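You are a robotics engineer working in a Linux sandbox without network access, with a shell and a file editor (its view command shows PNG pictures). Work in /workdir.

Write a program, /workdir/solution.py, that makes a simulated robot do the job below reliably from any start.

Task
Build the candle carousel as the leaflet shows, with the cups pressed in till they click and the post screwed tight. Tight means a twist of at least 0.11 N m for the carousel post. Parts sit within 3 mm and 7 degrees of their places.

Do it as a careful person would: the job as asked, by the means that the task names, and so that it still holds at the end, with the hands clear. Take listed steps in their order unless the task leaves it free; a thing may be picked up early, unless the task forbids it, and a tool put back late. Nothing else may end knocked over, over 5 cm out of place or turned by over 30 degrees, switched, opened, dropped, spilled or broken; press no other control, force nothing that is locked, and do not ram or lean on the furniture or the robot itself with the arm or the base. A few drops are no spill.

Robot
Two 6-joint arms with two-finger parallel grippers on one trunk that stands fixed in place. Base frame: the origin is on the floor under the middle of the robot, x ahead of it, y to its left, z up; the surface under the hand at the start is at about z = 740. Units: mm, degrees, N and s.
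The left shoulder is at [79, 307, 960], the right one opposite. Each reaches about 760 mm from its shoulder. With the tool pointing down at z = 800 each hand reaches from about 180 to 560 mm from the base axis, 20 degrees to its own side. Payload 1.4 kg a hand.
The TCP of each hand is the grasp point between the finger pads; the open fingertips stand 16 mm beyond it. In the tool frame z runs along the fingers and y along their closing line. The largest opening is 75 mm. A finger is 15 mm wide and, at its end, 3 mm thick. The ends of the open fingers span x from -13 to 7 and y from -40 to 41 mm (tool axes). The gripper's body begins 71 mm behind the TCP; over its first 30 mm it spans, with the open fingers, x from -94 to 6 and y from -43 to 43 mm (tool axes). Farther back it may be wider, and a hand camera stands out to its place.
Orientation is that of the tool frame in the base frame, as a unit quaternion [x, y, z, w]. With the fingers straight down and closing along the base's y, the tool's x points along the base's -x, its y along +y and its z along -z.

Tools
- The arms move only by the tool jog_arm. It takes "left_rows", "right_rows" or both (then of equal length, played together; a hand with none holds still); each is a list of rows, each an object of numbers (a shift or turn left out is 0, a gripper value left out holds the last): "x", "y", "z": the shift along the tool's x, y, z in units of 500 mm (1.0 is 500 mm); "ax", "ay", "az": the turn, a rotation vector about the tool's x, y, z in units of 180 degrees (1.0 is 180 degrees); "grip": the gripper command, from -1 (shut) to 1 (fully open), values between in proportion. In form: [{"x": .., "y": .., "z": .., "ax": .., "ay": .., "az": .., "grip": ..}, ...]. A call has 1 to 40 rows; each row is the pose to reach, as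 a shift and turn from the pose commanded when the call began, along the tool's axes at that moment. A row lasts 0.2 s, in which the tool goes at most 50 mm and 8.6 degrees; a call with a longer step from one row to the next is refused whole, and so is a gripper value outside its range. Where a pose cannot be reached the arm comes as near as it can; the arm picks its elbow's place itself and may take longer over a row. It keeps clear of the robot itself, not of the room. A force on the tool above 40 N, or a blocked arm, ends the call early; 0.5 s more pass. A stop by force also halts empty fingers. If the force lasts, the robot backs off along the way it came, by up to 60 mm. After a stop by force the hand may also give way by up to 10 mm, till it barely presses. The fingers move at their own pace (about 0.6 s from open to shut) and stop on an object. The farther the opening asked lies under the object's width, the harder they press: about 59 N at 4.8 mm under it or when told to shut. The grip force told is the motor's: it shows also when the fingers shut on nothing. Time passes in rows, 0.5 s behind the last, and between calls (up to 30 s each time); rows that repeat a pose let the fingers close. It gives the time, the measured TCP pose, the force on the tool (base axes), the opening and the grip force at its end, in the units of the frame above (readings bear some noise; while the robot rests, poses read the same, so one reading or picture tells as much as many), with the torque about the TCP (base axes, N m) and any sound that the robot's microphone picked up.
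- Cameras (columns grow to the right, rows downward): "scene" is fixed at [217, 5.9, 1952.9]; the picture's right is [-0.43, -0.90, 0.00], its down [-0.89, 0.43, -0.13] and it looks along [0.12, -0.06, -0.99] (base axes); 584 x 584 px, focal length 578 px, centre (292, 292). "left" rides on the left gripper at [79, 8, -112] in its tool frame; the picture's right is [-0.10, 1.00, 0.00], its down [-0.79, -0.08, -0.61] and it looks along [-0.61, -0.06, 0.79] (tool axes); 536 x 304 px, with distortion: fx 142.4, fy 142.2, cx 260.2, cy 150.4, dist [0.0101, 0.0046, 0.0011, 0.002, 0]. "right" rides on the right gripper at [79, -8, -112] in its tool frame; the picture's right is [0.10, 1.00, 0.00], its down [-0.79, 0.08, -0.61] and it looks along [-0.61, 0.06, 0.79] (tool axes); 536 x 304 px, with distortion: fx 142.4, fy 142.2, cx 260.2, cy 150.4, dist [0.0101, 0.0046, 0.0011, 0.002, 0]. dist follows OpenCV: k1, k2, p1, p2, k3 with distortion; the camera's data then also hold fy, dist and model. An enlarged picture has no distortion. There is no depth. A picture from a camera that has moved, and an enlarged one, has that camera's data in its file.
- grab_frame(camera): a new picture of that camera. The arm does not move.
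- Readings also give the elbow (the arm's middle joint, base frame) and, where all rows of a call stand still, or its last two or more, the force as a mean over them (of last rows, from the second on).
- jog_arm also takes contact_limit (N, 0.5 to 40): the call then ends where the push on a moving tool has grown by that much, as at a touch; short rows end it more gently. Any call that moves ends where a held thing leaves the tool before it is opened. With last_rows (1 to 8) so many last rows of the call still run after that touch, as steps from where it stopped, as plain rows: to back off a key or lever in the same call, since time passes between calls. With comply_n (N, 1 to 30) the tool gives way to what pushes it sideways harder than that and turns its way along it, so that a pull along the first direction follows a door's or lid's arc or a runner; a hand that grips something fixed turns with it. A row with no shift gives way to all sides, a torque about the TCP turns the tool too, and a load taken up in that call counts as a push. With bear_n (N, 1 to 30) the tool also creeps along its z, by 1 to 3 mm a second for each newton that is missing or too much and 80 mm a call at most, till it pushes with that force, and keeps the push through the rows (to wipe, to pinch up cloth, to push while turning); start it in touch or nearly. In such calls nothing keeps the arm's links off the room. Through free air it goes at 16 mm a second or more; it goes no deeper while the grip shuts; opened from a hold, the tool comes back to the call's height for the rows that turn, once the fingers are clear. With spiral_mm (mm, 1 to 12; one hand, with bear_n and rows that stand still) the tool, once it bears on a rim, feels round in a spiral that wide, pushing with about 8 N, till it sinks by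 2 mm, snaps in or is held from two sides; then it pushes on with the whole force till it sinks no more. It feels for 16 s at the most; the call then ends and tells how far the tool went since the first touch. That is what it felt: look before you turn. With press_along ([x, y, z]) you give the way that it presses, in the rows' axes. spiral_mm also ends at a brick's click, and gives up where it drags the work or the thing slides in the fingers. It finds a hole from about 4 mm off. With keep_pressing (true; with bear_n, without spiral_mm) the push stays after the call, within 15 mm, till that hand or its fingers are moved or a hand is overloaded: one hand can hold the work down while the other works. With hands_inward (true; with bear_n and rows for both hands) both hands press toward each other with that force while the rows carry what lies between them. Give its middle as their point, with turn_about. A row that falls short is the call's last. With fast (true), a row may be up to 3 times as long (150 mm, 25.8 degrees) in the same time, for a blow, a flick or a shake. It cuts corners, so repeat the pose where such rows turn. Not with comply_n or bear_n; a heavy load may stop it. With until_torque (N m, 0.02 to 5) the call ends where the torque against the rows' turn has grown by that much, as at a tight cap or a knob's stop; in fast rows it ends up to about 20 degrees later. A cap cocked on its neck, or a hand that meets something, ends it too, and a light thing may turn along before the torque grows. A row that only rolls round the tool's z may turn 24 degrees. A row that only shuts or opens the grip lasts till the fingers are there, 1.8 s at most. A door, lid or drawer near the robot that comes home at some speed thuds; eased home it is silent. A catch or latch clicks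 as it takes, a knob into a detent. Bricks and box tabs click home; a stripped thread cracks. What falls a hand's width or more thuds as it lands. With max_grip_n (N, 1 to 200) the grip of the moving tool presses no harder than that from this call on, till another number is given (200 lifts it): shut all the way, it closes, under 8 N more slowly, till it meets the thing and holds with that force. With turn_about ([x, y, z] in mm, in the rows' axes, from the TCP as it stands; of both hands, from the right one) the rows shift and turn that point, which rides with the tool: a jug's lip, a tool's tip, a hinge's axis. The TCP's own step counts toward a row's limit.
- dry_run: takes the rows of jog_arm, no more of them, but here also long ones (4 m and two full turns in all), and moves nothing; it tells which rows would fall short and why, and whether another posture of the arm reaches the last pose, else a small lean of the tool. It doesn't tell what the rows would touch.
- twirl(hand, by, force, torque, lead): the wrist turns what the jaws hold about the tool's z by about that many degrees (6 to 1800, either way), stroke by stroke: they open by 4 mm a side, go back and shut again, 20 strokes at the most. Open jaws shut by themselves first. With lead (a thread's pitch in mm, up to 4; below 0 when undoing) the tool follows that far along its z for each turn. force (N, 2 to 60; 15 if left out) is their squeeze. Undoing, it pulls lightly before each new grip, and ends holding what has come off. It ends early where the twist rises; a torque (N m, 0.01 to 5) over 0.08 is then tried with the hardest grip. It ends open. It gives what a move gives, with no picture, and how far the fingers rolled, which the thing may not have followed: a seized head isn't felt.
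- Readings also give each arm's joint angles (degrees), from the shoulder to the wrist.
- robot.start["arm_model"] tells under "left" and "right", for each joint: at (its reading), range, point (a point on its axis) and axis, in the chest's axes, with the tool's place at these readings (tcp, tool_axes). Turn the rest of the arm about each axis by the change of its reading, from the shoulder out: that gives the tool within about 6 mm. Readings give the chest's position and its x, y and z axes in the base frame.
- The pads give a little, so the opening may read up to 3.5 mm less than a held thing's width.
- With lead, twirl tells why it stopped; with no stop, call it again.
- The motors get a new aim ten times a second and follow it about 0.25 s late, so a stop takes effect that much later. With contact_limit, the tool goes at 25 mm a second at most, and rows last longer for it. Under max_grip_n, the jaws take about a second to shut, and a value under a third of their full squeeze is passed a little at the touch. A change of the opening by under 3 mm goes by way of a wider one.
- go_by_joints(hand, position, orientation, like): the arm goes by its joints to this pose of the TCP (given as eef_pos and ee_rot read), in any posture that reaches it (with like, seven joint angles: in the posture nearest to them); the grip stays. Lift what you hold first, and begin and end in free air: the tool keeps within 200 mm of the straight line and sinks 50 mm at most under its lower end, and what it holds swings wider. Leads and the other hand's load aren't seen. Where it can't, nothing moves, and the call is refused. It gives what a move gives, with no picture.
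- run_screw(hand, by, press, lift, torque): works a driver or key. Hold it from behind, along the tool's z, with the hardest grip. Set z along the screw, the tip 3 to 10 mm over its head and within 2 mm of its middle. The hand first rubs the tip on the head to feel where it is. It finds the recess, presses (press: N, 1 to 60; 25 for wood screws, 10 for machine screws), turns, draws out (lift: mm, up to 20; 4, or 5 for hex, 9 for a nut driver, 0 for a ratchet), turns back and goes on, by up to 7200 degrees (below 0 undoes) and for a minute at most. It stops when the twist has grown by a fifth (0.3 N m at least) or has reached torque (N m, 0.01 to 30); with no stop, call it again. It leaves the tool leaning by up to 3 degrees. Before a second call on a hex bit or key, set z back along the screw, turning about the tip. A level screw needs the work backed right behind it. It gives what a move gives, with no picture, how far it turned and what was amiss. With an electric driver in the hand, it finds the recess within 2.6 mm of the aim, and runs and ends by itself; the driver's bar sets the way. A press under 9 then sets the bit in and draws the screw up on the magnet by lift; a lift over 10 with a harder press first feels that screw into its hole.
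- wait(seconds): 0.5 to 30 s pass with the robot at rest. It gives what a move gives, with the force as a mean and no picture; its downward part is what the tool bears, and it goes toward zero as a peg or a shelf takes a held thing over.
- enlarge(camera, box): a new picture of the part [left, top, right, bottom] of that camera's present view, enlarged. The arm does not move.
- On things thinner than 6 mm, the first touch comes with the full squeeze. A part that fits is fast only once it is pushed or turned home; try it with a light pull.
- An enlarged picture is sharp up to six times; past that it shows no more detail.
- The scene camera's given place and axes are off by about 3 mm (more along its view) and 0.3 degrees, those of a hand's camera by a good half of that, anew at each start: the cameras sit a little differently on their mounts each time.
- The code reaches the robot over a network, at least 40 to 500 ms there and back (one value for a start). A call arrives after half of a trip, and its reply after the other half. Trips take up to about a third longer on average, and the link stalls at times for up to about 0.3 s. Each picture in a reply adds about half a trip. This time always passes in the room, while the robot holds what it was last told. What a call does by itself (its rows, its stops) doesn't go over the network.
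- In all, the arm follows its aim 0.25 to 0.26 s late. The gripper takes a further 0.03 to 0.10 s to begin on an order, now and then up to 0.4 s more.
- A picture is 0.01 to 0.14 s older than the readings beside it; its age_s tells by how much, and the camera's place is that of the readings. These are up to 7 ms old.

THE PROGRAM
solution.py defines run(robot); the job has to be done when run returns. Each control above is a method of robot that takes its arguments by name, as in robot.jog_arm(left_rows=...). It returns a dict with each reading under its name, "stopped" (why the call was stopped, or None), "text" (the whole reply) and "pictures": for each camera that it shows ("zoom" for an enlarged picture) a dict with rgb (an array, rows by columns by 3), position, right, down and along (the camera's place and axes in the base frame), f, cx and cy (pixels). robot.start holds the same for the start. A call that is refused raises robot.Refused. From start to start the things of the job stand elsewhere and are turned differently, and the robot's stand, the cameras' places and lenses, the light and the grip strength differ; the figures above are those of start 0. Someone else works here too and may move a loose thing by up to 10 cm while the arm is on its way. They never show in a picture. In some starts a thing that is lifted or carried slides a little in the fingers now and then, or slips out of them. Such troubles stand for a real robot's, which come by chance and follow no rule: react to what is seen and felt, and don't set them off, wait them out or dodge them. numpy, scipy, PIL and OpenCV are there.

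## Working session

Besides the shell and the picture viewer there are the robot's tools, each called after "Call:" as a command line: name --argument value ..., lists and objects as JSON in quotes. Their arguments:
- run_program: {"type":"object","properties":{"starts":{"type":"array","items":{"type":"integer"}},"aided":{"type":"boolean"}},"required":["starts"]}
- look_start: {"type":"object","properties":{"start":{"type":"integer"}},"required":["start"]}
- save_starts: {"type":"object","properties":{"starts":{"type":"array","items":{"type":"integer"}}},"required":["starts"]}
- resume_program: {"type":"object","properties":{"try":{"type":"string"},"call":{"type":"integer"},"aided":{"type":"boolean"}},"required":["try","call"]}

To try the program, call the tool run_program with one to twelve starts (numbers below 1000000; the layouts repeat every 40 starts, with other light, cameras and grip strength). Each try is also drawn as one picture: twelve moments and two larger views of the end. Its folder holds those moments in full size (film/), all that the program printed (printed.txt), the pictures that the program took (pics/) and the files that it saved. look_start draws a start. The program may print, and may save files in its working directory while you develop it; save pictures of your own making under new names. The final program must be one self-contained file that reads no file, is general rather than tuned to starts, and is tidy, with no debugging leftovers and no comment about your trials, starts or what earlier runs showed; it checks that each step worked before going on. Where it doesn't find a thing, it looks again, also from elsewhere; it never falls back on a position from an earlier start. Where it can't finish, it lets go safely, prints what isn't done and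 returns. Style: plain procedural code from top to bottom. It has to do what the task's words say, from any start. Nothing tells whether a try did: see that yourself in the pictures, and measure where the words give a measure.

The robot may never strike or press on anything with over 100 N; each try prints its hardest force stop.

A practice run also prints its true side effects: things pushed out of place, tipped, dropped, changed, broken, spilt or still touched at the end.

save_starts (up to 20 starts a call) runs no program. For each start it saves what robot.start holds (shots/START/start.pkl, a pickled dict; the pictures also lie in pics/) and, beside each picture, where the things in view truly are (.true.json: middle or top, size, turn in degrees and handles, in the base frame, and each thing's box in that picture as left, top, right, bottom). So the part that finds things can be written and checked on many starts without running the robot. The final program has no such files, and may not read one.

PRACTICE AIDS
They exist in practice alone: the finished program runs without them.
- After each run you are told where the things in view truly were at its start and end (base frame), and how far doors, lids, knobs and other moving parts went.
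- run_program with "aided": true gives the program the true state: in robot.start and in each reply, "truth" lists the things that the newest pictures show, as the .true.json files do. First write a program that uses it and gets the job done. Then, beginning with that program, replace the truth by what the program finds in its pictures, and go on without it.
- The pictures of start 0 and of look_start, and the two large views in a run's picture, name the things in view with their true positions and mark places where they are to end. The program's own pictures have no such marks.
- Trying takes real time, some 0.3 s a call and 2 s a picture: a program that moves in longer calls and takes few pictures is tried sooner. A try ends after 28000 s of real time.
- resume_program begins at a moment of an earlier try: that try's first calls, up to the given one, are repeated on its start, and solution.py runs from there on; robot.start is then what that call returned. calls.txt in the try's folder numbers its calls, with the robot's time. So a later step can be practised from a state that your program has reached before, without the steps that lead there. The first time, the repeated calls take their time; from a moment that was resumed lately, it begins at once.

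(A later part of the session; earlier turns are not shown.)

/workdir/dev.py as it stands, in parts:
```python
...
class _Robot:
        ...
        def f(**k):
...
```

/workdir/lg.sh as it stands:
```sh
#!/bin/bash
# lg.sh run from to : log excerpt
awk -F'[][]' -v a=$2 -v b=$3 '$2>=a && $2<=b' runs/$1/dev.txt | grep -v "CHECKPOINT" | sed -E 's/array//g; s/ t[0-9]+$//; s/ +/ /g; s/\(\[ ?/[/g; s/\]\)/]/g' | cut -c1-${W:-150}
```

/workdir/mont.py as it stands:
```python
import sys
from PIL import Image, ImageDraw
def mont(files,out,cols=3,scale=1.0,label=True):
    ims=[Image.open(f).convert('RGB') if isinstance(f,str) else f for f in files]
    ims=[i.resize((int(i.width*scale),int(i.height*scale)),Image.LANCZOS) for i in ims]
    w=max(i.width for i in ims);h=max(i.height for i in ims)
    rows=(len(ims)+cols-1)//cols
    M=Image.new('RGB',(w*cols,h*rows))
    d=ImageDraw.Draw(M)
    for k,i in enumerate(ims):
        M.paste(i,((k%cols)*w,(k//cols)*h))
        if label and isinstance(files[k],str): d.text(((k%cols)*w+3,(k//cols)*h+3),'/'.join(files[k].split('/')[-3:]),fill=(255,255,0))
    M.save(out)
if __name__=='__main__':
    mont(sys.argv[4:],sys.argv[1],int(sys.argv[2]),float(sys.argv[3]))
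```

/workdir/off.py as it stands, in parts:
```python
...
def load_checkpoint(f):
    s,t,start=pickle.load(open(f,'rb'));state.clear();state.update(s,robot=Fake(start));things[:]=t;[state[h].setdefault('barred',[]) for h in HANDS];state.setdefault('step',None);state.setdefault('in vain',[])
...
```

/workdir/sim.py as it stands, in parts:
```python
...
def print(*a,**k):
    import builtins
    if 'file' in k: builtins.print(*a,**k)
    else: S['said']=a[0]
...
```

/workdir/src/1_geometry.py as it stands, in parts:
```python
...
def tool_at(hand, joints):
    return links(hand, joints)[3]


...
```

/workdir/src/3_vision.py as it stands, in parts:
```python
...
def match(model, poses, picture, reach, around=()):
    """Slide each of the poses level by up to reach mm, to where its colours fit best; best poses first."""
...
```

```bash
cd /workdir && grep -n "pop" runs/046_start8*/dev.txt | cut -c1-200; W=170 ./lg.sh 046_start81 66 100 | grep -v TEXT | cut -c1-180; echo ...; W=170 ./lg.sh 046_start81 140 170 | grep -v TEXT | cut -c1-180; echo ...;  W=170 ./lg.sh 046_start81 405 445 | cut -c1-180; echo ...; W=170 ./lg.sh 046_start81 530 560 | cut -c1-180
```

```text
runs/046_start87/dev.txt:391:[533] TEXT jog_arm heard: pop
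[67] recognise base pic 67 [ 522. -109. 756.] q 0.88 ([523.1, -107.4, 753. ], [45., -0., 0.])
[67] costs [33. 57. 57. 55. 55. 56. 56. 56. 56. 58. 58. 58. 58. 57.]
[67] offsets [-0.51 0.31 -0.14 1.77 0.13 -2.98] [ 4.2 -3. -3. ] [-0.82 0.29 -0.38 -4.41 -1.17 2.55] [-21.9 -2.9 -0.7] [ 522.1 -108.71] 45.0
[67] THING base [ 522.1 -108.7 756.2] [45. 0. 0.] done 
[67] THING leaflet [875.6 -69.5 872.5] [4. 0. 0.] 
[67] THING candle rack [533.6 198.9 750.1] [-87. 0. 0.] 
[67] THING vane rack [ 519.7 -404.3 751.1] [90. -1. -0.] 
[67] THING hub [ 351.2 -147.8 757.8] [21. 0. 0.] 
[67] THING cup [540.4 48.1 753.2] [1. 0. 0.] 
[67] THING cup [651.9 213.2 755.4] [-0. 0. 1.] 
[67] THING cup [655.3 60.9 752.4] [-1. -0. 0.] 
[67] THING cup [407.1 126.3 756.7] [1. 1. 1.] 
[67] THING vane [ 586.9 -278. 747.6] [140. -5. -76.] 
[67] THING vane [ 364.6 -468.9 746.1] [179. -4. -76.] 
[67] THING vane [ 442.8 -402.8 747.4] [164. -5. -77.] 
[67] THING vane [ 564.5 -586.2 746.8] [-126. -5. -75.] 
[67] THING vane [ 457.6 -530.9 747.3] [ 76. -5. -76.] 
[67] THING vane [ 628.8 -379. 747.5] [122. -4. -76.] 
[67] THING post [538.5 114. 841.3] [-87. 0. 0.] 
[67] THING candle [528.2 288.7 781.4] [-87. 0. 0.] 
[67] THING candle [530.6 248.8 781.3] [-87. 0. 0.] 
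[67] THING candle [533. 208.9 781.3] [-87. 0. 0.] 
[67] THING candle [535.3 168.9 781.3] [-87. 0. 0.] 
[67] table [ 170. -736. 1048. 520.]
[70] recognise hub pic 70 [ 351. -148. 758.] q 0.88 ([353.6, -149.9, 760.4], [21., 0., 1.])
[73] recognise cup pic 73 [540. 48. 753.] q 0.94 ([543.8, 42.1, 753.1], [-0., -0., -0.])
[74] see candlerack q 0.94 at [534.4 197.8 738.6] [-86.7 -0.1 -0.1] d [ 0.7 -1.1 2.3] rot 0.3
[76] recognise cup pic 76 [655. 61. 752.] q 0.81 ([661.4, 57.8, 752.3], [-2., -0., 0.])
[79] recognise vane pic 79 [ 587. -278. 748.] q 0.96 ([587.1, -276.5, 746.5], [140., -4., -76.])
[80] see vanerack q 0.81 at [ 520. -405.2 738.5] [90.2 0. -0. ] d [ 0.2 -1. 0.1] rot 0.7
[81] see vane q 0.97 at [ 650.3 -401.6 743.6] [121.8 -3.8 -76.1] d [ 0.3 1.6 -0.3] rot 0.6
[81] carry right [ 522.1 -108.71] [500. -80.] 169.99999999999997
[84] see base q 0.09 at [ 517.5 -114.8 760.3] [47.2 0. 0. ] d [-4.6 -6.1 0.3] rot 2.2
[85] see base q 0.09 at [ 526.4 -122.2 760.3] [46.2 0. -0. ] d [ 4.3 -13.5 0.3] rot 1.2
[85] TROUBLE the base is not where it was seen 
[90] recognise base pic 90 [ 522. -109. 756.] q 0.06 ([540.5, -89.9, 758.2], [70., -2., -6.])
[93] recognise base pic 93 [ 522. -109. 756.] q 0.15 ([541.4, -94.9, 749. ], [8., -5., -2.])
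[96] recognise base pic 96 [ 522. -109. 756.] q 0.19 ([593.2, -62. , 766.7], [19., 2., 10.])
[99] recognise base pic 99 [ 522. -109. 756.] q 0.91 ([569.7, -76.4, 756.2], [-46., 0., -0.])
...
[140] see post q 0.86 at [538. 114.6 746.4] [-86.6 0.1 -0.3] d [-1.2 2.8 -0.5] rot 0.3
[140] plan post left 30 pick 22 onward 27 finish 27 best pick 11 best finish 7 turn 0.0 tilts 45 45
[143] see post q 0.88 at [538.9 111.2 746. ] [-87.2 0.2 -0.6] d [ 0.9 -3.4 -0.4] rot 0.7
[146] see post q 0.91 at [539.6 111.3 745.7] [-87.2 0.1 -0.6] d [ 0.7 0.2 -0.2] rot 0.1
[151] load post q 0.92 first 0.92 change [ 0.1 -0.1 -0.4 0.2 -0.1 0.6] w 18.5
[151] seat costs [31.]
[154] load post q 0.88 first 0.88 change [-0.1 0. 0.2 -0.2 -0. -0.1] w 18.5
[155] see base q 0.05 at [ 482.3 -100.3 739.1] [-46.1 -0. -0. ] d [10. -5.7 -0. ] rot 0.0
[156] see base q 0.33 at [490.8 -86.3 739.6] [-43.6 -0. -0. ] d [18.5 8.3 0.4] rot 2.5
[156] TROUBLE the base is not where it was seen 
[161] recognise base pic 161 [472. -95. 735.] q 0.15 ([495. , -80.4, 743. ], [-62., 3., 1.])
[163] recognise base pic 163 [472. -95. 735.] q 0.90 ([495.6, -81.4, 756.5], [-46., 1., -0.])
[163] seat costs [inf]
[163] table cost 38.0 [380. -60. 740.] -105.0 0.0
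[166] load post q 0.83 first 0.83 change [ 0. 0. -0. 0.1 0.1 -0.5] w 18.5
...
[405] see cup q 0.87 at [661.3 57.5 750.6] [ 0. -0.1 0. ] d [-0.8 -0.1 0.1] rot 0.4
[408] see cup q 0.85 at [661.2 56.5 750. ] [ 0.1 -0.1 0. ] d [-0.1 -1. -0.6] rot 0.1
[413] load cup q 0.81 first 0.81 change [ 0.8 -0. -0. -0. -0.5 0.1] w 19.5
[413] seat costs [inf 70. 58.]
[413] route 120 4
[415] load cup q 0.79 first 0.79 change [ 0. 0. -0. -0. 0. 0.] w 19.5
[416] see base q 0.86 at [502.3 -79.9 761.3] [-42.6 0.3 -0.4] d [0.1 2.4 0.4] rot 0.5
[418] see base q 0.83 at [502.2 -79.4 761.2] [-42.5 0.3 -0.4] d [-0.2 0.4 -0.1] rot 0.0
[420] load cup q 0.76 first 0.76 change [ 0. 0. -0. 0. 0.1 -0. ] w 19.5
[421] see base q 0.81 at [502.8 -79.7 761.5] [-42.6 0.3 -0.5] d [ 0.6 -0.3 0.3] rot 0.1
[423] see base q 0.83 at [503.1 -79.9 761.7] [-42.5 0.3 -0.5] d [ 0.3 -0.2 0.2] rot 0.1
[426] pushed cup 14.0 gap 6.6 height nan clicks False [0.4, -2.0, 12.5]
[427] pushed cup 19.599999999999998 gap 1.7 height nan clicks False [-0.4, -0.6, 16.6]
[428] STOP jog_arm stopped in row 4 (left hand): the arm was blocked; the commanded pose is now the measured one
[428] TEXT jog_arm stops so far: 1 | stopped in row 4 (left hand): the arm was blocked; the commanded pose is now the measured one
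[428] TROUBLE the left arm was stopped: stopped in row 4 (left hand): the arm was blocked; the commanded pose is now the measured one 
[429] TEXT wait stops so far: 1
[430] TEXT jog_arm stops so far: 1
[430] seat costs [inf 71. 99.]
[430] table cost 19.0 [301. -39. 753.3] -114.0 46.0
[431] TEXT jog_arm stops so far: 1
[432] load cup q 0.84 first 0.84 change [-0. -0. 0. 0. -0.3 0. ] w 19.5
[433] TEXT jog_arm stops so far: 1
[434] TEXT jog_arm stops so far: 1
[435] TEXT jog_arm stops so far: 1
[436] TEXT jog_arm stops so far: 1
[437] TEXT jog_arm stops so far: 1
[438] TEXT jog_arm stops so far: 1
[439] TEXT jog_arm stops so far: 1
[440] TEXT jog_arm stops so far: 1
[441] recognise cup pic 441 [299. -38. 755.] q 0.25 ([318.6, -34.3, 752. ], [-128., 40., 15.])
[442] TEXT jog_arm stops so far: 1
[443] recognise cup pic 443 [299. -38. 755.] q 0.25 ([319.4, -38.9, 750.8], [-0., -0., -0.])
[444] TEXT jog_arm stops so far: 1
[445] recognise cup pic 445 [299. -38. 755.] q 0.40 ([317.2, -31. , 752.8], [-130., 39., 15.])
...
[530] TEXT jog_arm stops so far: 1
[531] load cup q 0.83 first 0.83 change [ 0. -0. -0. 0. 0.2 0.1] w 19.8
[532] see base q 0.87 at [502.3 -84.3 760.6] [-42.5 -0.2 0.1] d [ 2.6 -2. 1.8] rot 0.3
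[533] TEXT jog_arm stops so far: 1
[534] see base q 0.83 at [503.7 -82.6 760.7] [-42.2 -0.2 0. ] d [1.4 1.7 0. ] rot 0.3
[535] TEXT jog_arm stops so far: 1
[536] load cup q 0.76 first 0.76 change [-0. 0. 0. 0. 0. 0.1] w 19.8
[537] see base q 0.83 at [503.3 -82.8 760.7] [-42. -0.1 0.2] d [-0.3 -0.2 0. ] rot 0.3
[538] TEXT jog_arm stops so far: 1
[539] see base q 0.82 at [502.3 -84.4 760.6] [-42.2 -0.1 0.1] d [-1. -1.7 -0.1] rot 0.2
[540] TEXT jog_arm stops so far: 1
[541] see base q 0.79 at [502.2 -84.6 760.7] [-42.1 -0.1 0.2] d [-0.2 -0.2 0.1] rot 0.1
[542] TEXT jog_arm stops so far: 1
[543] see base q 0.81 at [502.2 -85.1 760.9] [-42.2 -0.1 0.1] d [ 0. -0.5 0.2] rot 0.1
[544] TEXT jog_arm stops so far: 1
[545] TEXT jog_arm stops so far: 1
[546] TEXT jog_arm stops so far: 1
[547] TEXT jog_arm stops so far: 1
[547] pushed cup 14.0 gap 6.0 height nan clicks False [0.3, -0.6, 11.7]
[548] TEXT jog_arm stops so far: 1
[548] pushed cup 19.599999999999998 gap 2.3 height nan clicks False [1.4, 0.2, 17.2]
[549] STOP jog_arm stopped in row 4 (left hand): the arm was blocked; the commanded pose is now the measured one
[549] TEXT jog_arm stops so far: 2 | stopped in row 4 (left hand): the arm was blocked; the commanded pose is now the measured one
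[549] TROUBLE the left arm was stopped: stopped in row 4 (left hand): the arm was blocked; the commanded pose is now the measured one 
[550] TEXT wait stops so far: 2
[551] TEXT jog_arm stops so far: 2
[551] seat costs [101.]
[551] table cost 64.0 [299. -19. 753.3] 10.0 46.0
[552] TEXT jog_arm stops so far: 2
[553] load cup q 0.83 first 0.83 change [-0. -0. -0. -0.2 -0.2 0.6] w 19.8
[554] see base q 0.84 at [502. -84.5 761.2] [-42.5 -0.2 0.1] d [-0.2 0.6 0.3] rot 0.3
[555] TEXT jog_arm stops so far: 2
[556] see base q 0.81 at [503.2 -83.2 760.3] [-42.3 -0.2 0. ] d [ 1.2 1.3 -0.9] rot 0.2
[557] TEXT jog_arm stops so far: 2
[558] see base q 0.85 at [503.2 -83.1 760.5] [-42.1 -0.1 0.1] d [0.1 0.1 0.2] rot 0.2
[559] TEXT jog_arm stops so far: 2
[560] see base q 0.84 at [503.7 -82.3 760.9] [-42.2 -0.2 0. ] d [0.5 0.9 0.4] rot 0.2
```

```bash
cd /workdir && W=170 ./lg.sh 046_start87 505 552 | cut -c1-180; echo ...; W=170 ./lg.sh 046_start81 99 140 | grep -v TEXT | cut -c1-180; sed -n '528,536p' runs/046_start87/calls.txt
```

```text
[505] see candle q 0.98 at [492.9 260.1 744.6] [-93.7 0.8 0.4] d [ 1.9 0.4 -0.3] rot 0.7
[508] see candle q 0.97 at [492.8 259.4 743.8] [-93.6 0.6 0.6] d [-0.1 -0.7 -0.9] rot 0.3
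[514] load candle q 0.98 first 0.98 change [-0. -0. -1. -0.3 0.6 0.4] w 11.3
[514] seat costs [18.]
[516] load candle q 0.98 first 0.98 change [-0.5 -0. 0.7 0. 0.3 -0.1] w 11.3
[517] see cup q 0.89 at [ 395. -111.5 766.4] [91.4 0.1 -0.1] d [3.5 0.6 0.2] rot 0.2
[519] see cup q 0.93 at [ 396.6 -110.2 766.4] [91.4 0.1 -0. ] d [ 1.6 1.3 -0.1] rot 0.0
[521] see cup q 0.93 at [ 396.4 -110. 766.4] [91.3 0.1 -0.1] d [-0.3 0.2 0. ] rot 0.1
[523] load candle q 0.97 first 0.97 change [-0.2 0. 0.2 0.1 0.6 -0.1] w 11.3
[524] see cup q 0.92 at [ 396.1 -110. 766.6] [91.3 0.1 -0. ] d [-0.3 0.1 0.2] rot 0.0
[526] see cup q 0.93 at [ 395.8 -110.3 767.2] [91.1 0.1 -0. ] d [-0.3 -0.4 0.7] rot 0.2
[528] see cup q 0.93 at [ 394.4 -111.2 767. ] [91. 0.1 -0. ] d [-1.4 -0.9 -0.2] rot 0.1
[530] see cup q 0.93 at [ 394.5 -111.2 766.8] [90.9 0.1 -0. ] d [ 0.1 0. -0.2] rot 0.1
[533] TEXT jog_arm heard: pop
[533] height by readings -3.5
[533] pushed candle 4.0 gap 0.8 height -3.5 clicks False [0.1, -0.3, 2.4]
[534] TEXT jog_arm heard: snap
[537] see cup q 0.91 at [ 394.8 -111.3 767.7] [90.9 0.1 -0. ] d [ 0.4 -0.1 0.9] rot 0.1
[538] see candle q 0.97 at [ 395. -112.1 767.8] [-163.5 -0.1 1.7] d [ 0.1 -0.7 -1.8] rot 1.8
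[538] sits candle q 0.97 [-0.74 -0.11 -1.82] tilt 1.7
[541] recognise hub pic 541 [ 328. -372. 759.] q 0.97 ([327.8, -373.3, 760.2], [47., 1., 0.])
[541] plan hub right 20 pick 6 onward 7 finish 7 best pick 0 best finish 7 turn 0.0 tilts 19 20
[544] see hub q 0.91 at [ 329.9 -374.8 753.7] [47. 0.4 0.1] d [ 2.1 -1.5 -1.6] rot 0.5
[547] see hub q 0.93 at [ 329.8 -374.4 753.7] [47.1 0.4 0.1] d [-0.1 0.4 0.1] rot 0.1
[551] load hub q 0.95 first 0.95 change [-1.2 -0. -1.3 0.2 -0.3 -0.2] w 20.7
[551] seat costs [7.]
...
[99] recognise base pic 99 [ 522. -109. 756.] q 0.91 ([569.7, -76.4, 756.2], [-46., 0., -0.])
[102] recognise base pic 102 [570. -76. 756.] q 0.87 ([570.9, -77. , 757.1], [-46., 0., 0.])
[104] recognise hub pic 104 [ 354. -150. 760.] q 0.93 ([353.6, -149.6, 760.8], [21., 0., 1.])
[107] recognise cup pic 107 [544. 42. 753.] q 0.93 ([543.5, 41. , 753.6], [-1., -0., -0.])
[108] see base q 0.89 at [566.3 -75.8 759.1] [-45.9 0.4 -0.2] d [-4.6 1.2 -1.9] rot 0.5
[109] see candlerack q 0.99 at [534.4 196.6 738.7] [-86.7 -0.1 -0.1] d [-0.1 -1.2 0.1] rot 0.1
[111] recognise cup pic 111 [661. 58. 752.] q 0.81 ([661.6, 55.7, 753.3], [-0., -0., 0.])
[114] recognise vane pic 114 [ 587. -277. 747.] q 0.96 ([586.9, -276.8, 746.9], [140., -4., -76.])
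[115] see vanerack q 0.83 at [ 520.6 -405.1 736.1] [90. 0.1 0. ] d [ 0.7 0.1 -2.3] rot 0.2
[116] see vane q 0.96 at [ 650. -402.1 743.3] [121.7 -3.8 -76. ] d [-0.3 -0.5 -0.2] rot 0.1
[116] carry right [566.35 -75.82] [500. -80.] 150.00000000000003
[119] see base q 0.90 at [570.1 -76.6 760.2] [-45.6 0.2 0.2] d [ 3.8 -0.8 1.1] rot 0.5
[122] see base q 0.90 at [569.3 -76.1 759.9] [-45.5 0.2 0.1] d [-0.8 0.6 -0.3] rot 0.1
[127] load base q 0.93 first 0.93 change [ 0.6 0.1 -1.5 0.2 -1.3 0.5] w 6.8
[129] load base q 0.91 first 0.91 change [-0. -0.1 0.1 -0. 0. 0. ] w 6.8
[137] recognise base pic 137 [497. -82. 755.] q 0.85 ([472. , -94.7, 735.3], [-46., 2., -4.])
[140] see post q 0.86 at [538. 114.6 746.4] [-86.6 0.1 -0.3] d [-1.2 2.8 -0.5] rot 0.3
[140] plan post left 30 pick 22 onward 27 finish 27 best pick 11 best finish 7 turn 0.0 tilts 45 45
528 1029.2 s enlarge
529 1030.6 s jog_arm
530 1030.9 s enlarge
531 1032.3 s jog_arm
532 1035.1 s jog_arm
533 1036.4 s jog_arm
534 1038.0 s jog_arm
535 1039.2 s jog_arm
536 1041.6 s jog_arm
```

```bash
cd /workdir && grep -c "heard:.*pop" runs/*/dev.txt | grep -v ":0"; grep -h -o "heard:[^|]*" runs/*/dev.txt | cut -c1-60 | sort | uniq -c | sort -rn | head; ls runs/046_start81/ov | grep -E "^01(29|37|61|63).*png"; python mont.py v/a.png 2 1 runs/046_start81/ov/0137_*.png runs/046_start81/ov/0163_*.png runs/046_start87/ov/0530_*.png runs/046_start87/ov/0538_*.png;  python - <<'E'
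exec(open('/workdir/off.py').read())
for run,a,b in (('046_start81',130,139),('046_start87',526,536)):
  load_checkpoint(sorted(glob.glob(f'runs/{run}/cp*.pkl'),key=lambda f:abs(int(f.split('cp')[-1][:-4])-a))[0])
  for m in pickle.load(open(f'runs/{run}/moves.pkl','rb')):
    if a<=m[6]<=b:
        h=m[0];A=tool_at(h,m[2]);B=tool_at(h,m[5]);print(m[6],h,'aim',A[:3,3].round(1),'got',B[:3,3].round(1),m[2].round(),(m[5]-m[2]).round(1))
p=pickle.load(open('runs/046_start81/ov/0137.pkl','rb'));print(p['cam'],p['joints'],p['eye'],p['f'])
E
```

```text
runs/036_start10/dev.txt:1
runs/036_start15/dev.txt:1
runs/036_start8/dev.txt:1
runs/040_start45/dev.txt:1
runs/040_start49/dev.txt:1
runs/042_start24/dev.txt:2
runs/046_start87/dev.txt:1
    251 heard: snap
     19 heard: thud
     14 heard: snap 
      5 heard: pop
      2 heard: thud, thud
      2 heard: thud 
      2 heard: pop 
      1 heard: pop, thud
0129_82_load.png
0137_83_base.png
0161_91_base.png
0163_92_base.png
130 right aim [496.4 -82.1 785. ] got [497.7 -82.8 788.5] [25. 47. 86. 19. 88. -4.] [-0.1 -0.4 -0.1  0.3  0.1  0.2]
131 right aim [496.4 -82.1 785. ] got [496.5 -81.5 786. ] [25. 47. 86. 19. 88. -4.] [ 0.1 -0.3  0.4 -0.4 -0.  -0.3]
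132 right aim [496.4 -82.1 777. ] got [493.3 -84.4 778.1] [25. 48. 86. 18. 88. -4.] [-0.1 -0.4  0.2  1.  -0.1  0. ]
133 right aim [493.3 -84.4 778.1] got [494.2 -84.1 778.1] [25. 47. 87. 18. 88. -4.] [ 0.   0.   0.1 -0.4  0.1  0.3]
135 right aim [498.1 -83.4 816.7] got [505.1 -79.6 826.3] [25. 44. 84. 24. 87. -3.] [ 0.1 -0.9 -0.1 -1.4  0.   0. ]
136 right aim [493.6 -74.2 893.4] got [489.4 -75.  885.2] [27. 59. 36. 71. 90.  1.] [ 0.2  1.8 -1.7  1.9  0.3  0.1]
138 right aim [ 300. -390. 1060.] got [ 301.6 -392.9 1058.6] [-18.  -5.  91.  74.  91.   2.] [-1.2 -1.3  1.8 -2.3 -1.3 -0.3]
139 left aim [507.8 116.2 983.4] got [507.7 114.  985.9] [22. 33. 61. 60. 90.  1.] [ 0.2 -0.1 -0.3  0.1 -0.2  0.2]
527 left aim [ 394.4 -105.3  846.3] got [ 394.2 -105.9  847.5] [ 51.  52.  59.  49.  81. -22.] [ 0.  -0.2  0.1 -0.1 -0.1 -0.1]
529 left aim [ 393.  -106.3  846.1] got [ 394.  -107.1  848.5] [ 51.  52.  59.  49.  82. -22.] [-0.1 -0.  -0.4  0.2 -0.1 -0.2]
531 left aim [ 393.1 -106.2  845.9] got [ 393.1 -106.5  844.9] [ 51.  52.  59.  49.  81. -22.] [-0.   0.   0.2 -0.3 -0.   0.4]
532 left aim [ 393.1 -106.2  824.9] got [ 392.9 -107.1  825.7] [ 51.  53.  62.  45.  81. -22.] [ 0.1 -0.1  0.1 -0.1 -0.  -0.2]
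533 left aim [ 392.9 -107.1  825.7] got [ 392.2 -107.1  820.6] [ 51.  53.  62.  45.  81. -22.] [ 0.1  0.4  0.4 -0.6  0.1  0. ]
534 left aim [ 392.2 -107.1  820.6] got [ 392.2 -107.9  821.5] [ 51.  53.  63.  44.  82. -22.] [ 0.1  0.1 -0.4  0.3  0.1 -0.2]
536 left aim [ 392.3 -107.7  870.5] got [ 391.9 -107.   868.9] [ 51.  51.  55.  54.  82. -22.] [-0.   0.3 -0.2  0.3 -0.  -0.1]
right [27.87 60.52 33.8  77.94 91.73 -1.46] [[  -0.52    0.54    0.66  404.91]
 [   0.85    0.35    0.38 -123.42]
 [  -0.03    0.77   -0.64  976.63]
 [   0.      0.      0.      1.  ]] 283.4
```

View /workdir/v/a.png

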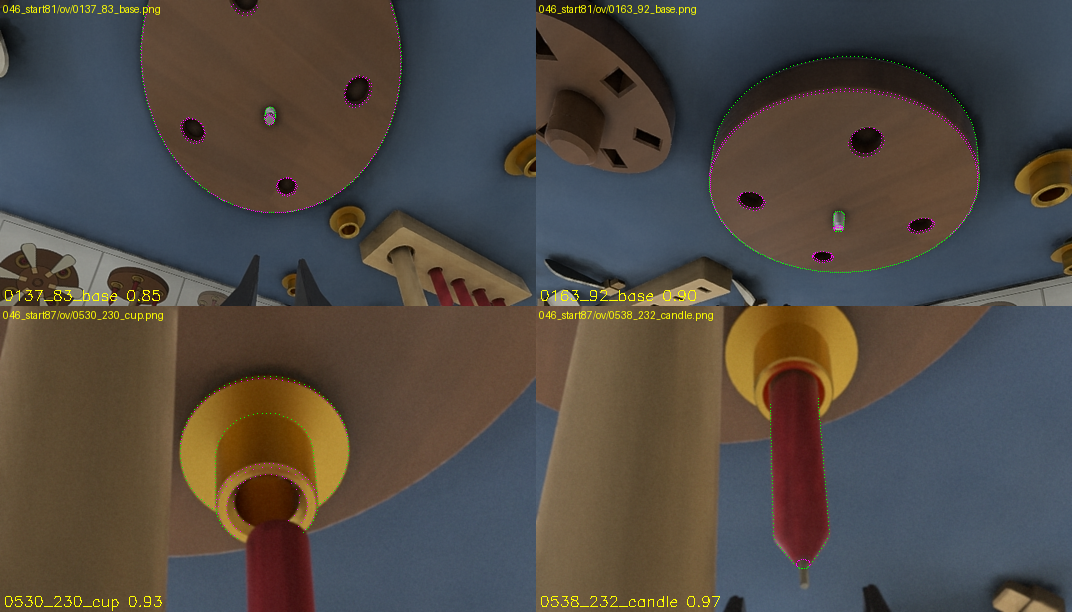

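```bash
cd /workdir && cat > pe.py <<'E'
exec(open('/workdir/off.py').read())
import re
rows=[]
for run in sorted(glob.glob('runs/04[56]_start*')):
    L=open(run+'/dev.txt').read().split('\n');cal=[i for i,l in enumerate(L) if 'CHECKPOINT survey' in l][0]
    s,_,_=pickle.load(open(sorted(glob.glob(run+'/cp*.pkl'))[0],'rb'))
    mv=pickle.load(open(run+'/moves.pkl','rb'))
    for l in L[cal:]:
        m=re.match(r'\[(\d+)\] recognise (base|hub|cup|vane) pic (\d+) .* q ([\d.]+) \(array\(\[(.*?)\]\), array\(\[(.*?)\]\)',l)
        if not m or float(m[4])<.8: continue
        pos=np.array(eval(m[5]));e=np.array(eval(m[6]));kind=m[2]
        if kind=='vane' and (abs(e[2]+76)>8 or abs(e[1]+4)>8) or kind!='vane' and abs(e[1:]).max()>10: continue
        dz=pos[2]-dict(base=756.2,hub=762,cup=754,vane=749.5)[kind]
        p=pickle.load(open(f'{run}/ov/{int(m[3]):04d}.pkl','rb'))
        if 'joints' not in p: continue
        last=[x for x in mv if x[6]<=int(m[3]) and x[0]==p['cam']][-1]
        rows.append((run[5:],int(m[3]),kind,dz,p['joints'],s[p['cam']]['offsets'][3],s[p['cam']]['root'][0],(p['joints']+s[p['cam']]['offsets']-last[5]),last[5]-last[2]))
rows.sort(key=lambda r:-abs(r[3]))
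print(len(rows),np.std([r[3] for r in rows]))
for r in rows[:14]: print(*r[:3],'dz %.1f'%r[3],r[4].round(),'off %.1f root %.0f'%r[5:7],r[7].round(1),r[8].round(1))
print('low elbow')
for r in sorted(rows,key=lambda r:r[4][2])[:16]: print(*r[:3],'dz %.1f'%r[3],r[4].round(),'off %.1f root %.0f'%r[5:7],r[7].round(1),r[8].round(1))
E
python pe.py; for r in 036_start10 036_start15 036_start8 040_start45 040_start49 042_start24; do echo == $r; grep -B6 -A5 "heard:.*pop" runs/$r/dev.txt | cut -c1-140; done
```

```text
330 1.8335783708020996
046_start81 137 base dz -20.9 [28. 61. 34. 78. 92. -1.] off -4.4 root -22 [ 0.2  0.4 -0.9  0.2  0.   0. ] [ 0.2  1.8 -1.7  1.9  0.3  0.1]
045_start65 901 vane dz 6.1 [-31.  54.  62.  60. 101. -74.] off 7.4 root 28 [-0.2 -0.2  0.3 -0.2 -0.1 -0.2] [-0.  -0.1 -0.2  0.1 -0.1 -0.2]
046_start80 420 cup dz -5.3 [21. 65. 36. 44. 92.  3.] off 0.9 root 2 [ 0.  -0.2  0.3 -0.1  0.   0.1] [ 0.2 -0.3  0.2 -0.3 -0.1  0.3]
045_start65 849 vane dz 5.0 [-45.  53.  64.  65.  92.   1.] off 7.4 root 28 [-0.   0.2 -0.4  0.3 -0.  -0. ] [ 0.1  0.4 -0.4 -0.9  0.3  0.4]
045_start65 301 cup dz 4.3 [67. 60. 51. 72. 91.  1.] off 7.4 root 28 [ 0.  -0.3  0.6 -0.3  0.1  0. ] [ 0.1 -0.3 -0.1  0.4 -0.4  0.3]
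046_start81 1013 vane dz -4.1 [-12.  57.  59.  72. 101. -77.] off -4.4 root -22 [ 0.1  0.   0.1 -0.2  0.1  0.1] [-0.1 -0.4  0.6 -0.4 -0.3  0. ]
046_start81 823 vane dz -4.0 [  2.  54.  63.  73.  99. -54.] off -4.4 root -22 [ 0.1  0.1  0.  -0.1  0.1  0. ] [-0.1 -0.4  1.2 -0.5 -0.2  0.2]
045_start63 350 cup dz -3.8 [18. 68. 31. 51. 91. -3.] off -3.2 root -17 [ 0.  -0.2  0.2 -0.2  0.   0.1] [ 0.6  2.1 -5.5  2.3 -0.5 -0.2]
046_start81 1095 vane dz -3.6 [-34.  28. 106.  54.  82.  66.] off -4.4 root -22 [-0.2 -0.2  0.5 -0.2 -0.  -0.2] [-0.1 -0.5  0.4 -0.2  0.3 -0. ]
046_start81 940 vane dz -3.3 [-19.  59.  54.  81.  94. -18.] off -4.4 root -22 [ 0.1 -0.1  0.2 -0.1  0.1 -0. ] [ 0.  -0.8  1.3 -0.6 -0.2  0.3]
046_start81 959 vane dz -3.3 [-5. 50. 71. 74. 91. -2.] off -4.4 root -22 [-0.   0.   0.1 -0.1  0.1 -0.1] [-0.2 -0.2  0.3 -0.2  0.  -0. ]
046_start87 311 cup dz -3.3 [ 24.  13. 127.   5.  91.  -1.] off 2.8 root 11 [-0.2  0.1 -0.1 -0.1 -0.1 -0.1] [ 0.3 -0.2  0.4  0.   0.1  0.2]
045_start62 786 vane dz 3.1 [46. 68. 33. 81. 86. 79.] off -1.6 root -9 [-0.1  0.3 -0.6  0.2  0.  -0.1] [ 0.   2.8 -5.6  2.8  0.  -0.4]
045_start67 347 cup dz -3.1 [  0.  45.  75.  59.  59. -94.] off 3.2 root 11 [ 0.3 -0.1  0.1 -0.2  0.1  0.3] [-0.2 -0.1 -1.   0.2  0.1  0.2]
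low elbow
045_start63 350 cup dz -3.8 [18. 68. 31. 51. 91. -3.] off -3.2 root -17 [ 0.  -0.2  0.2 -0.2  0.   0.1] [ 0.6  2.1 -5.5  2.3 -0.5 -0.2]
046_start83 852 vane dz 1.3 [ 59.  70.  33.  85.  96. -32.] off 0.9 root 4 [ 0.   0.8 -1.7  0.9 -0.   0. ] [ 0.2 -0.1 -0.3  0.3 -0.   0.2]
046_start89 828 vane dz 0.1 [ -7.  70.  33.  81.  98. -77.] off -0.3 root -4 [ 0.2 -0.1  0.2  0.  -0.1  0.1] [-0.2  1.1 -2.3  1.4  0.2 -0.1]
045_start62 786 vane dz 3.1 [46. 68. 33. 81. 86. 79.] off -1.6 root -9 [-0.1  0.3 -0.6  0.2  0.  -0.1] [ 0.   2.8 -5.6  2.8  0.  -0.4]
046_start81 137 base dz -20.9 [28. 61. 34. 78. 92. -1.] off -4.4 root -22 [ 0.2  0.4 -0.9  0.2  0.   0. ] [ 0.2  1.8 -1.7  1.9  0.3  0.1]
045_start62 119 vane dz -0.7 [  5.  68.  34.  52.  57. -40.] off -4.9 root -21 [ 0.  -0.8  1.5 -0.8  0.1  0.1] [ 0.1  1.6 -3.1  1.5 -0.  -0.2]
045_start60 880 vane dz 2.0 [-12.  66.  34.  56.  92.  -0.] off -1.9 root -12 [-0.1  0.1 -0.2  0.1 -0.   0.1] [ 0.   0.4 -1.2  0.6  0.1 -0. ]
045_start68 779 vane dz -1.2 [-21.  67.  34.  69.  54. -71.] off -1.7 root -9 [ 0.   0.3 -0.6  0.2  0.1  0.1] [ 0.1  0.2 -0.6  0.1  0.2  0.6]
046_start80 420 cup dz -5.3 [21. 65. 36. 44. 92.  3.] off 0.9 root 2 [ 0.  -0.2  0.3 -0.1  0.   0.1] [ 0.2 -0.3  0.2 -0.3 -0.1  0.3]
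045_start66 703 vane dz 0.4 [-19.  70.  36.  78. 110. -70.] off 1.7 root 6 [-0.1 -0.5  1.1 -0.6 -0.  -0. ] [ 0.3  1.1 -2.3  1.3  0.4  0.4]
046_start85 867 vane dz 0.0 [-12.  68.  37.  85.  94. -34.] off -1.1 root -7 [-0.1  0.2 -0.5  0.3  0.  -0.1] [ 0.   0.4 -1.1  0.7  0.1  0.3]
046_start86 310 cup dz -2.4 [ 1. 68. 37. 83. 90. 20.] off 0.5 root 3 [-0.   0.2 -0.4  0.2 -0.1 -0.1] [-0.2  0.6 -1.7  0.9 -0.1 -0.2]
046_start82 911 vane dz -1.4 [ -4.  62.  37.  65. 109.  45.] off -2.2 root -11 [-0.1 -0.  -0.1  0.2  0.   0. ] [-0.  -0.9  1.4 -0.8  0.2 -0.1]
046_start89 378 cup dz -2.4 [ 7. 65. 37. 57. 89.  0.] off -0.1 root -1 [ 0.1  0.2 -0.5  0.2  0.2 -0.1] [-0.3 -0.9  0.9 -0.4  0.3  0.2]
045_start69 815 vane dz 2.3 [-31.  64.  37.  54.  91.   2.] off -1.3 root -7 [-0.   0.1 -0.4  0.3  0.  -0.1] [-0.2  0.3 -1.1  0.7  0.1 -0.1]
046_start87 850 vane dz 0.6 [-32.  64.  38.  53.  92.   2.] off -1.1 root -7 [-0.   0.1 -0.2  0.1 -0.1  0.1] [ 0.2 -0.1  0.1 -0.1  0.1  0.1]
== 036_start10
[472] CHECKPOINT cup t 876 real 1824
[472] CHECKPOINT cup t 876 real 1824
[475] recognise cup pic 475 [380. -45. 769.] q 0.92 (array([381.1, -44.8, 767.8]), array([-1., -1.,  1.])) t1840
[475] plan cup right 3 pick 79 onward 10 finish 10 best pick 73 best finish 6 turn 0.0 tilts 20 20
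[478] see cup q 0.91 at [380.2 -46.7 765.9] [-1.1  0.  -0. ] d [-0.9 -2.   0.1] rot 0.9
[481] see cup q 0.93 at [380.4 -47.2 765.9] [-1.1  0.  -0. ] d [ 0.3 -0.5 -0. ] rot 0.0
[486] TEXT jog_arm heard: pop
[487] load cup q 0.75 first 0.75 change [-0.2 -0.1 -0.7 -0.4 -0.2 -0.3] w 19.9
[487] seat costs [16.]
[487] route 120 4
[489] load cup q 0.73 first 0.73 change [ 0.   0.  -0.1 -0.   0.   0. ] w 19.9
[490] see base q 0.99 at [442.8 -60.7 759.6] [166.3  -0.1  -0. ] d [-0.4  1.5 -3.4] rot 0.5
== 036_start15
[779] recognise cup pic 779 [188.  14. 754.] q 0.03 (array([174.5,  38.5, 754.4]), array([-0.,  0.,  0.])) t2981
[781] recognise cup pic 781 [188.  14. 754.] q 0.83 (array([231.3, -74.6, 769.5]), array([2., 0., 1.])) t2983
[783] recognise cup pic 783 [231. -75. 770.] q 0.99 (array([233.2, -75.7, 768.4]), array([1., 0., 1.])) t2987
[783] plan cup left 4 pick 44 onward 7 finish 7 best pick 44 best finish 3 turn 0.0 tilts 11 10
[787] see cup q 0.86 at [229.7 -75.3 766.6] [1.1 0.  0. ] d [-3.5  0.4  0.1] rot 0.8
[790] see cup q 0.94 at [229.7 -75.7 766.7] [ 1.  0. -0.] d [-0.  -0.5  0.2] rot 0.0
[794] TEXT jog_arm heard: pop
[795] load cup q 0.71 first 0.71 change [ 1.9  0.   0.1  0.5 -0.2  0.2] w 19.5
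[795] seat costs [23. 15.]
[797] load cup q 0.70 first 0.70 change [-0.1 -0.   0.1  0.1  0.   0. ] w 19.5
[798] see base q 0.92 at [288.6 -49.4 761.2] [25.4 -0.   0. ] d [ 1.7 -0.8  0.2] rot 0.5
[800] see base q 0.95 at [288.4 -49.2 761.5] [25.4  0.1  0. ] d [-0.2  0.2  0.3] rot 0.1
== 036_start8
[375] recognise cup pic 375 [330.  54. 770.] q 0.95 (array([333.9,  50.8, 767. ]), array([ 1.,  0., -0.])) t1746
[375] plan cup left 5 pick 51 onward 6 finish 6 best pick 51 best finish 6 turn 0.0 tilts 0 0
[378] see cup q 0.94 at [334.1  50.9 765.1] [ 1.1  0.  -0. ] d [0.2 0.1 0.1] rot 0.2
[381] see cup q 0.97 at [333.8  50.7 765.4] [ 1.1  0.  -0. ] d [-0.3 -0.1  0.3] rot 0.0
[387] load cup q 0.70 first 0.70 change [-0.5  0.1 -1.7  0.  -8.7 -0.1] w 19.8
[387] seat costs [17.]
[388] TEXT jog_arm heard: pop
[389] load cup q 0.72 first 0.39 change [ -1.    0.    0.9  -0.1 -21.9  -0.1] w 19.5
[390] see base q 0.09 at [296.5 110.6 760.1] [33.3  0.  -0. ] d [-4.7  8.4  0. ] rot 2.9
[390] TROUBLE the base is not where it was seen 
[392] CHECKPOINT cup t 855 real 1815
[395] recognise base pic 395 [301. 102. 756.] q 0.70 (array([298.3, 133.2, 757.9]), array([44., -0.,  0.])) t1835
== 040_start45
[656] see cup q 0.71 at [ 361.3 -127.3  768.5] [86.2  0.1  0. ] d [ 0.2 -0.2  0.1] rot 0.1
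[658] see cup q 0.71 at [ 361.  -127.3  768.8] [86.2  0.1  0. ] d [-0.3 -0.   0.3] rot 0.0
[661] height by readings 8.4
[661] pushed candle 4.0 gap 7.5 height 8.4 clicks 0 [0.5, 1.5, 1.2]
[663] height by readings 8.5
[663] pushed candle 5.6 gap 7.6 height 8.5 clicks 0 [0.4, -0.8, 3.6]
[665] TEXT jog_arm heard: pop
[665] height by readings -3.2
[665] pushed candle 7.2 gap 7.3 height -3.2 clicks 0 [2.6, -0.3, 1.6]
[669] see cup q 0.81 at [ 360.6 -126.8  770. ] [86.2  0.1  0. ] d [-0.4  0.5  1.2] rot 0.0
[670] see candle q 1.00 at [ 361.6 -126.8  771.5] [-168.5    0.3    0.7] d [ 1.  -0.1 -0.5] rot 0.8
[670] sits candle q 1.00 [-0.01 -1.   -0.5 ] tilt 0.7
== 040_start49
[317] TROUBLE the base is not where it was seen 
[319] CHECKPOINT cup t 814 real 1171
[322] recognise base pic 322 [384. -36. 755.] q 0.03 (array([386.7,  -3.2, 756. ]), array([83.,  2., -2.])) t1204
[324] recognise base pic 324 [384. -36. 755.] q 0.01 (array([383.7, -64.5, 758.3]), array([100.,   0.,  -0.])) t1228
[326] recognise base pic 326 [384. -36. 755.] q 0.06 (array([406.8, 102.1, 754.7]), array([93.,  1.,  5.])) t1241
[328] recognise base pic 328 [384. -36. 755.] q 0.06 (array([381.4, 106.6, 759.2]), array([100.,  -1.,   0.])) t1250
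[339] TEXT jog_arm heard: pop, thud
[347] recognise base pic 340 [ 334. -320.  760.] q 0.75 (array([ 361.1, -310. ,  773.2]), array([ 59.,  -8., -10.])) t1335
[347] recognise base pic 343 [ 344. -305.  760.] q 0.79 (array([ 358.9, -310.2,  771. ]), array([58., -6., -9.])) t1337
[347] recognise base pic 344 [ 342. -301.  760.] q 0.83 (array([ 358.6, -310. ,  770.8]), array([58., -6., -9.])) t1339
[347] recognise base pic 341 [ 329. -285.  760.] q 0.78 (array([ 361.1, -309.8,  773.6]), array([59., -4., -8.])) t1340
[350] recognise base pic 350 [ 359. -310.  771.] q 0.77 (array([ 363.2, -310.8,  775.1]), array([ 59.,  -6., -10.])) t1365
== 042_start24
[840] see candle q 0.87 at [416.8  48.6 762. ] [-169.7   83.6  -22.3] d [ 1.1 -0.4 -1.7] rot 1.1
[841] TEXT jog_arm head pan, tilt: [4.9, 63.0] | stops so far: 2, the hardest at 44 N
[842] TEXT jog_arm head pan, tilt: [4.9, 63.0] | stops so far: 2, the hardest at 44 N
[843] TEXT jog_arm head pan, tilt: [4.9, 63.0] | stops so far: 2, the hardest at 44 N
[844] load candle q 0.93 first 0.93 change [-1.5 -0.1  0.2  0.2 -2.1  0.8] w 10.9
[844] seat costs [30. 37. inf]
[845] TEXT jog_arm head pan, tilt: [4.9, 63.0] | heard: pop | stops so far: 2, the hardest at 44 N
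[846] load candle q 0.95 first 0.95 change [-0.4  0.2 -0.  -0.2 -2.  -0.8] w 10.9
[847] see cup q 0.11 at [334.7   5.1 766.1] [-57.7  -0.    0. ] d [-0.2 -8.3  0.1] rot 0.1
[848] see cup q 0.23 at [340.6   0.1 766.1] [-57.8   0.    0. ] d [  5.6 -13.3   0.1] rot 0.1
[848] TROUBLE the cup is not where it was seen 
[849] TEXT wait head pan, tilt: [4.9, 63.0] | stops so far: 2, the hardest at 44 N
--
[1025] pushed candle 4.0 gap 10.3 height 11.2 clicks False [0.8, 0.4, 2.0]
[1026] TEXT jog_arm head pan, tilt: [4.9, 63.0] | stops so far: 2, the hardest at 44 N
[1027] TEXT jog_arm head pan, tilt: [4.9, 63.0] | stops so far: 2, the hardest at 44 N
[1027] height by readings 10.0
[1027] pushed candle 5.6 gap 10.5 height 10.0 clicks False [-1.0, 1.5, 3.9]
[1028] TEXT jog_arm head pan, tilt: [4.9, 63.0] | stops so far: 2, the hardest at 44 N
[1029] TEXT jog_arm head pan, tilt: [4.9, 63.0] | heard: pop | stops so far: 2, the hardest at 44 N
[1029] height by readings 2.7
[1029] pushed candle 7.2 gap 9.0 height 2.7 clicks False [0.8, 1.1, 4.8]
[1030] TEXT jog_arm head pan, tilt: [4.9, 63.0] | stops so far: 2, the hardest at 44 N
[1031] TEXT jog_arm head pan, tilt: [4.9, 63.0] | stops so far: 2, the hardest at 44 N
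[1032] TEXT jog_arm head pan, tilt: [4.9, 63.0] | stops so far: 2, the hardest at 44 N
```

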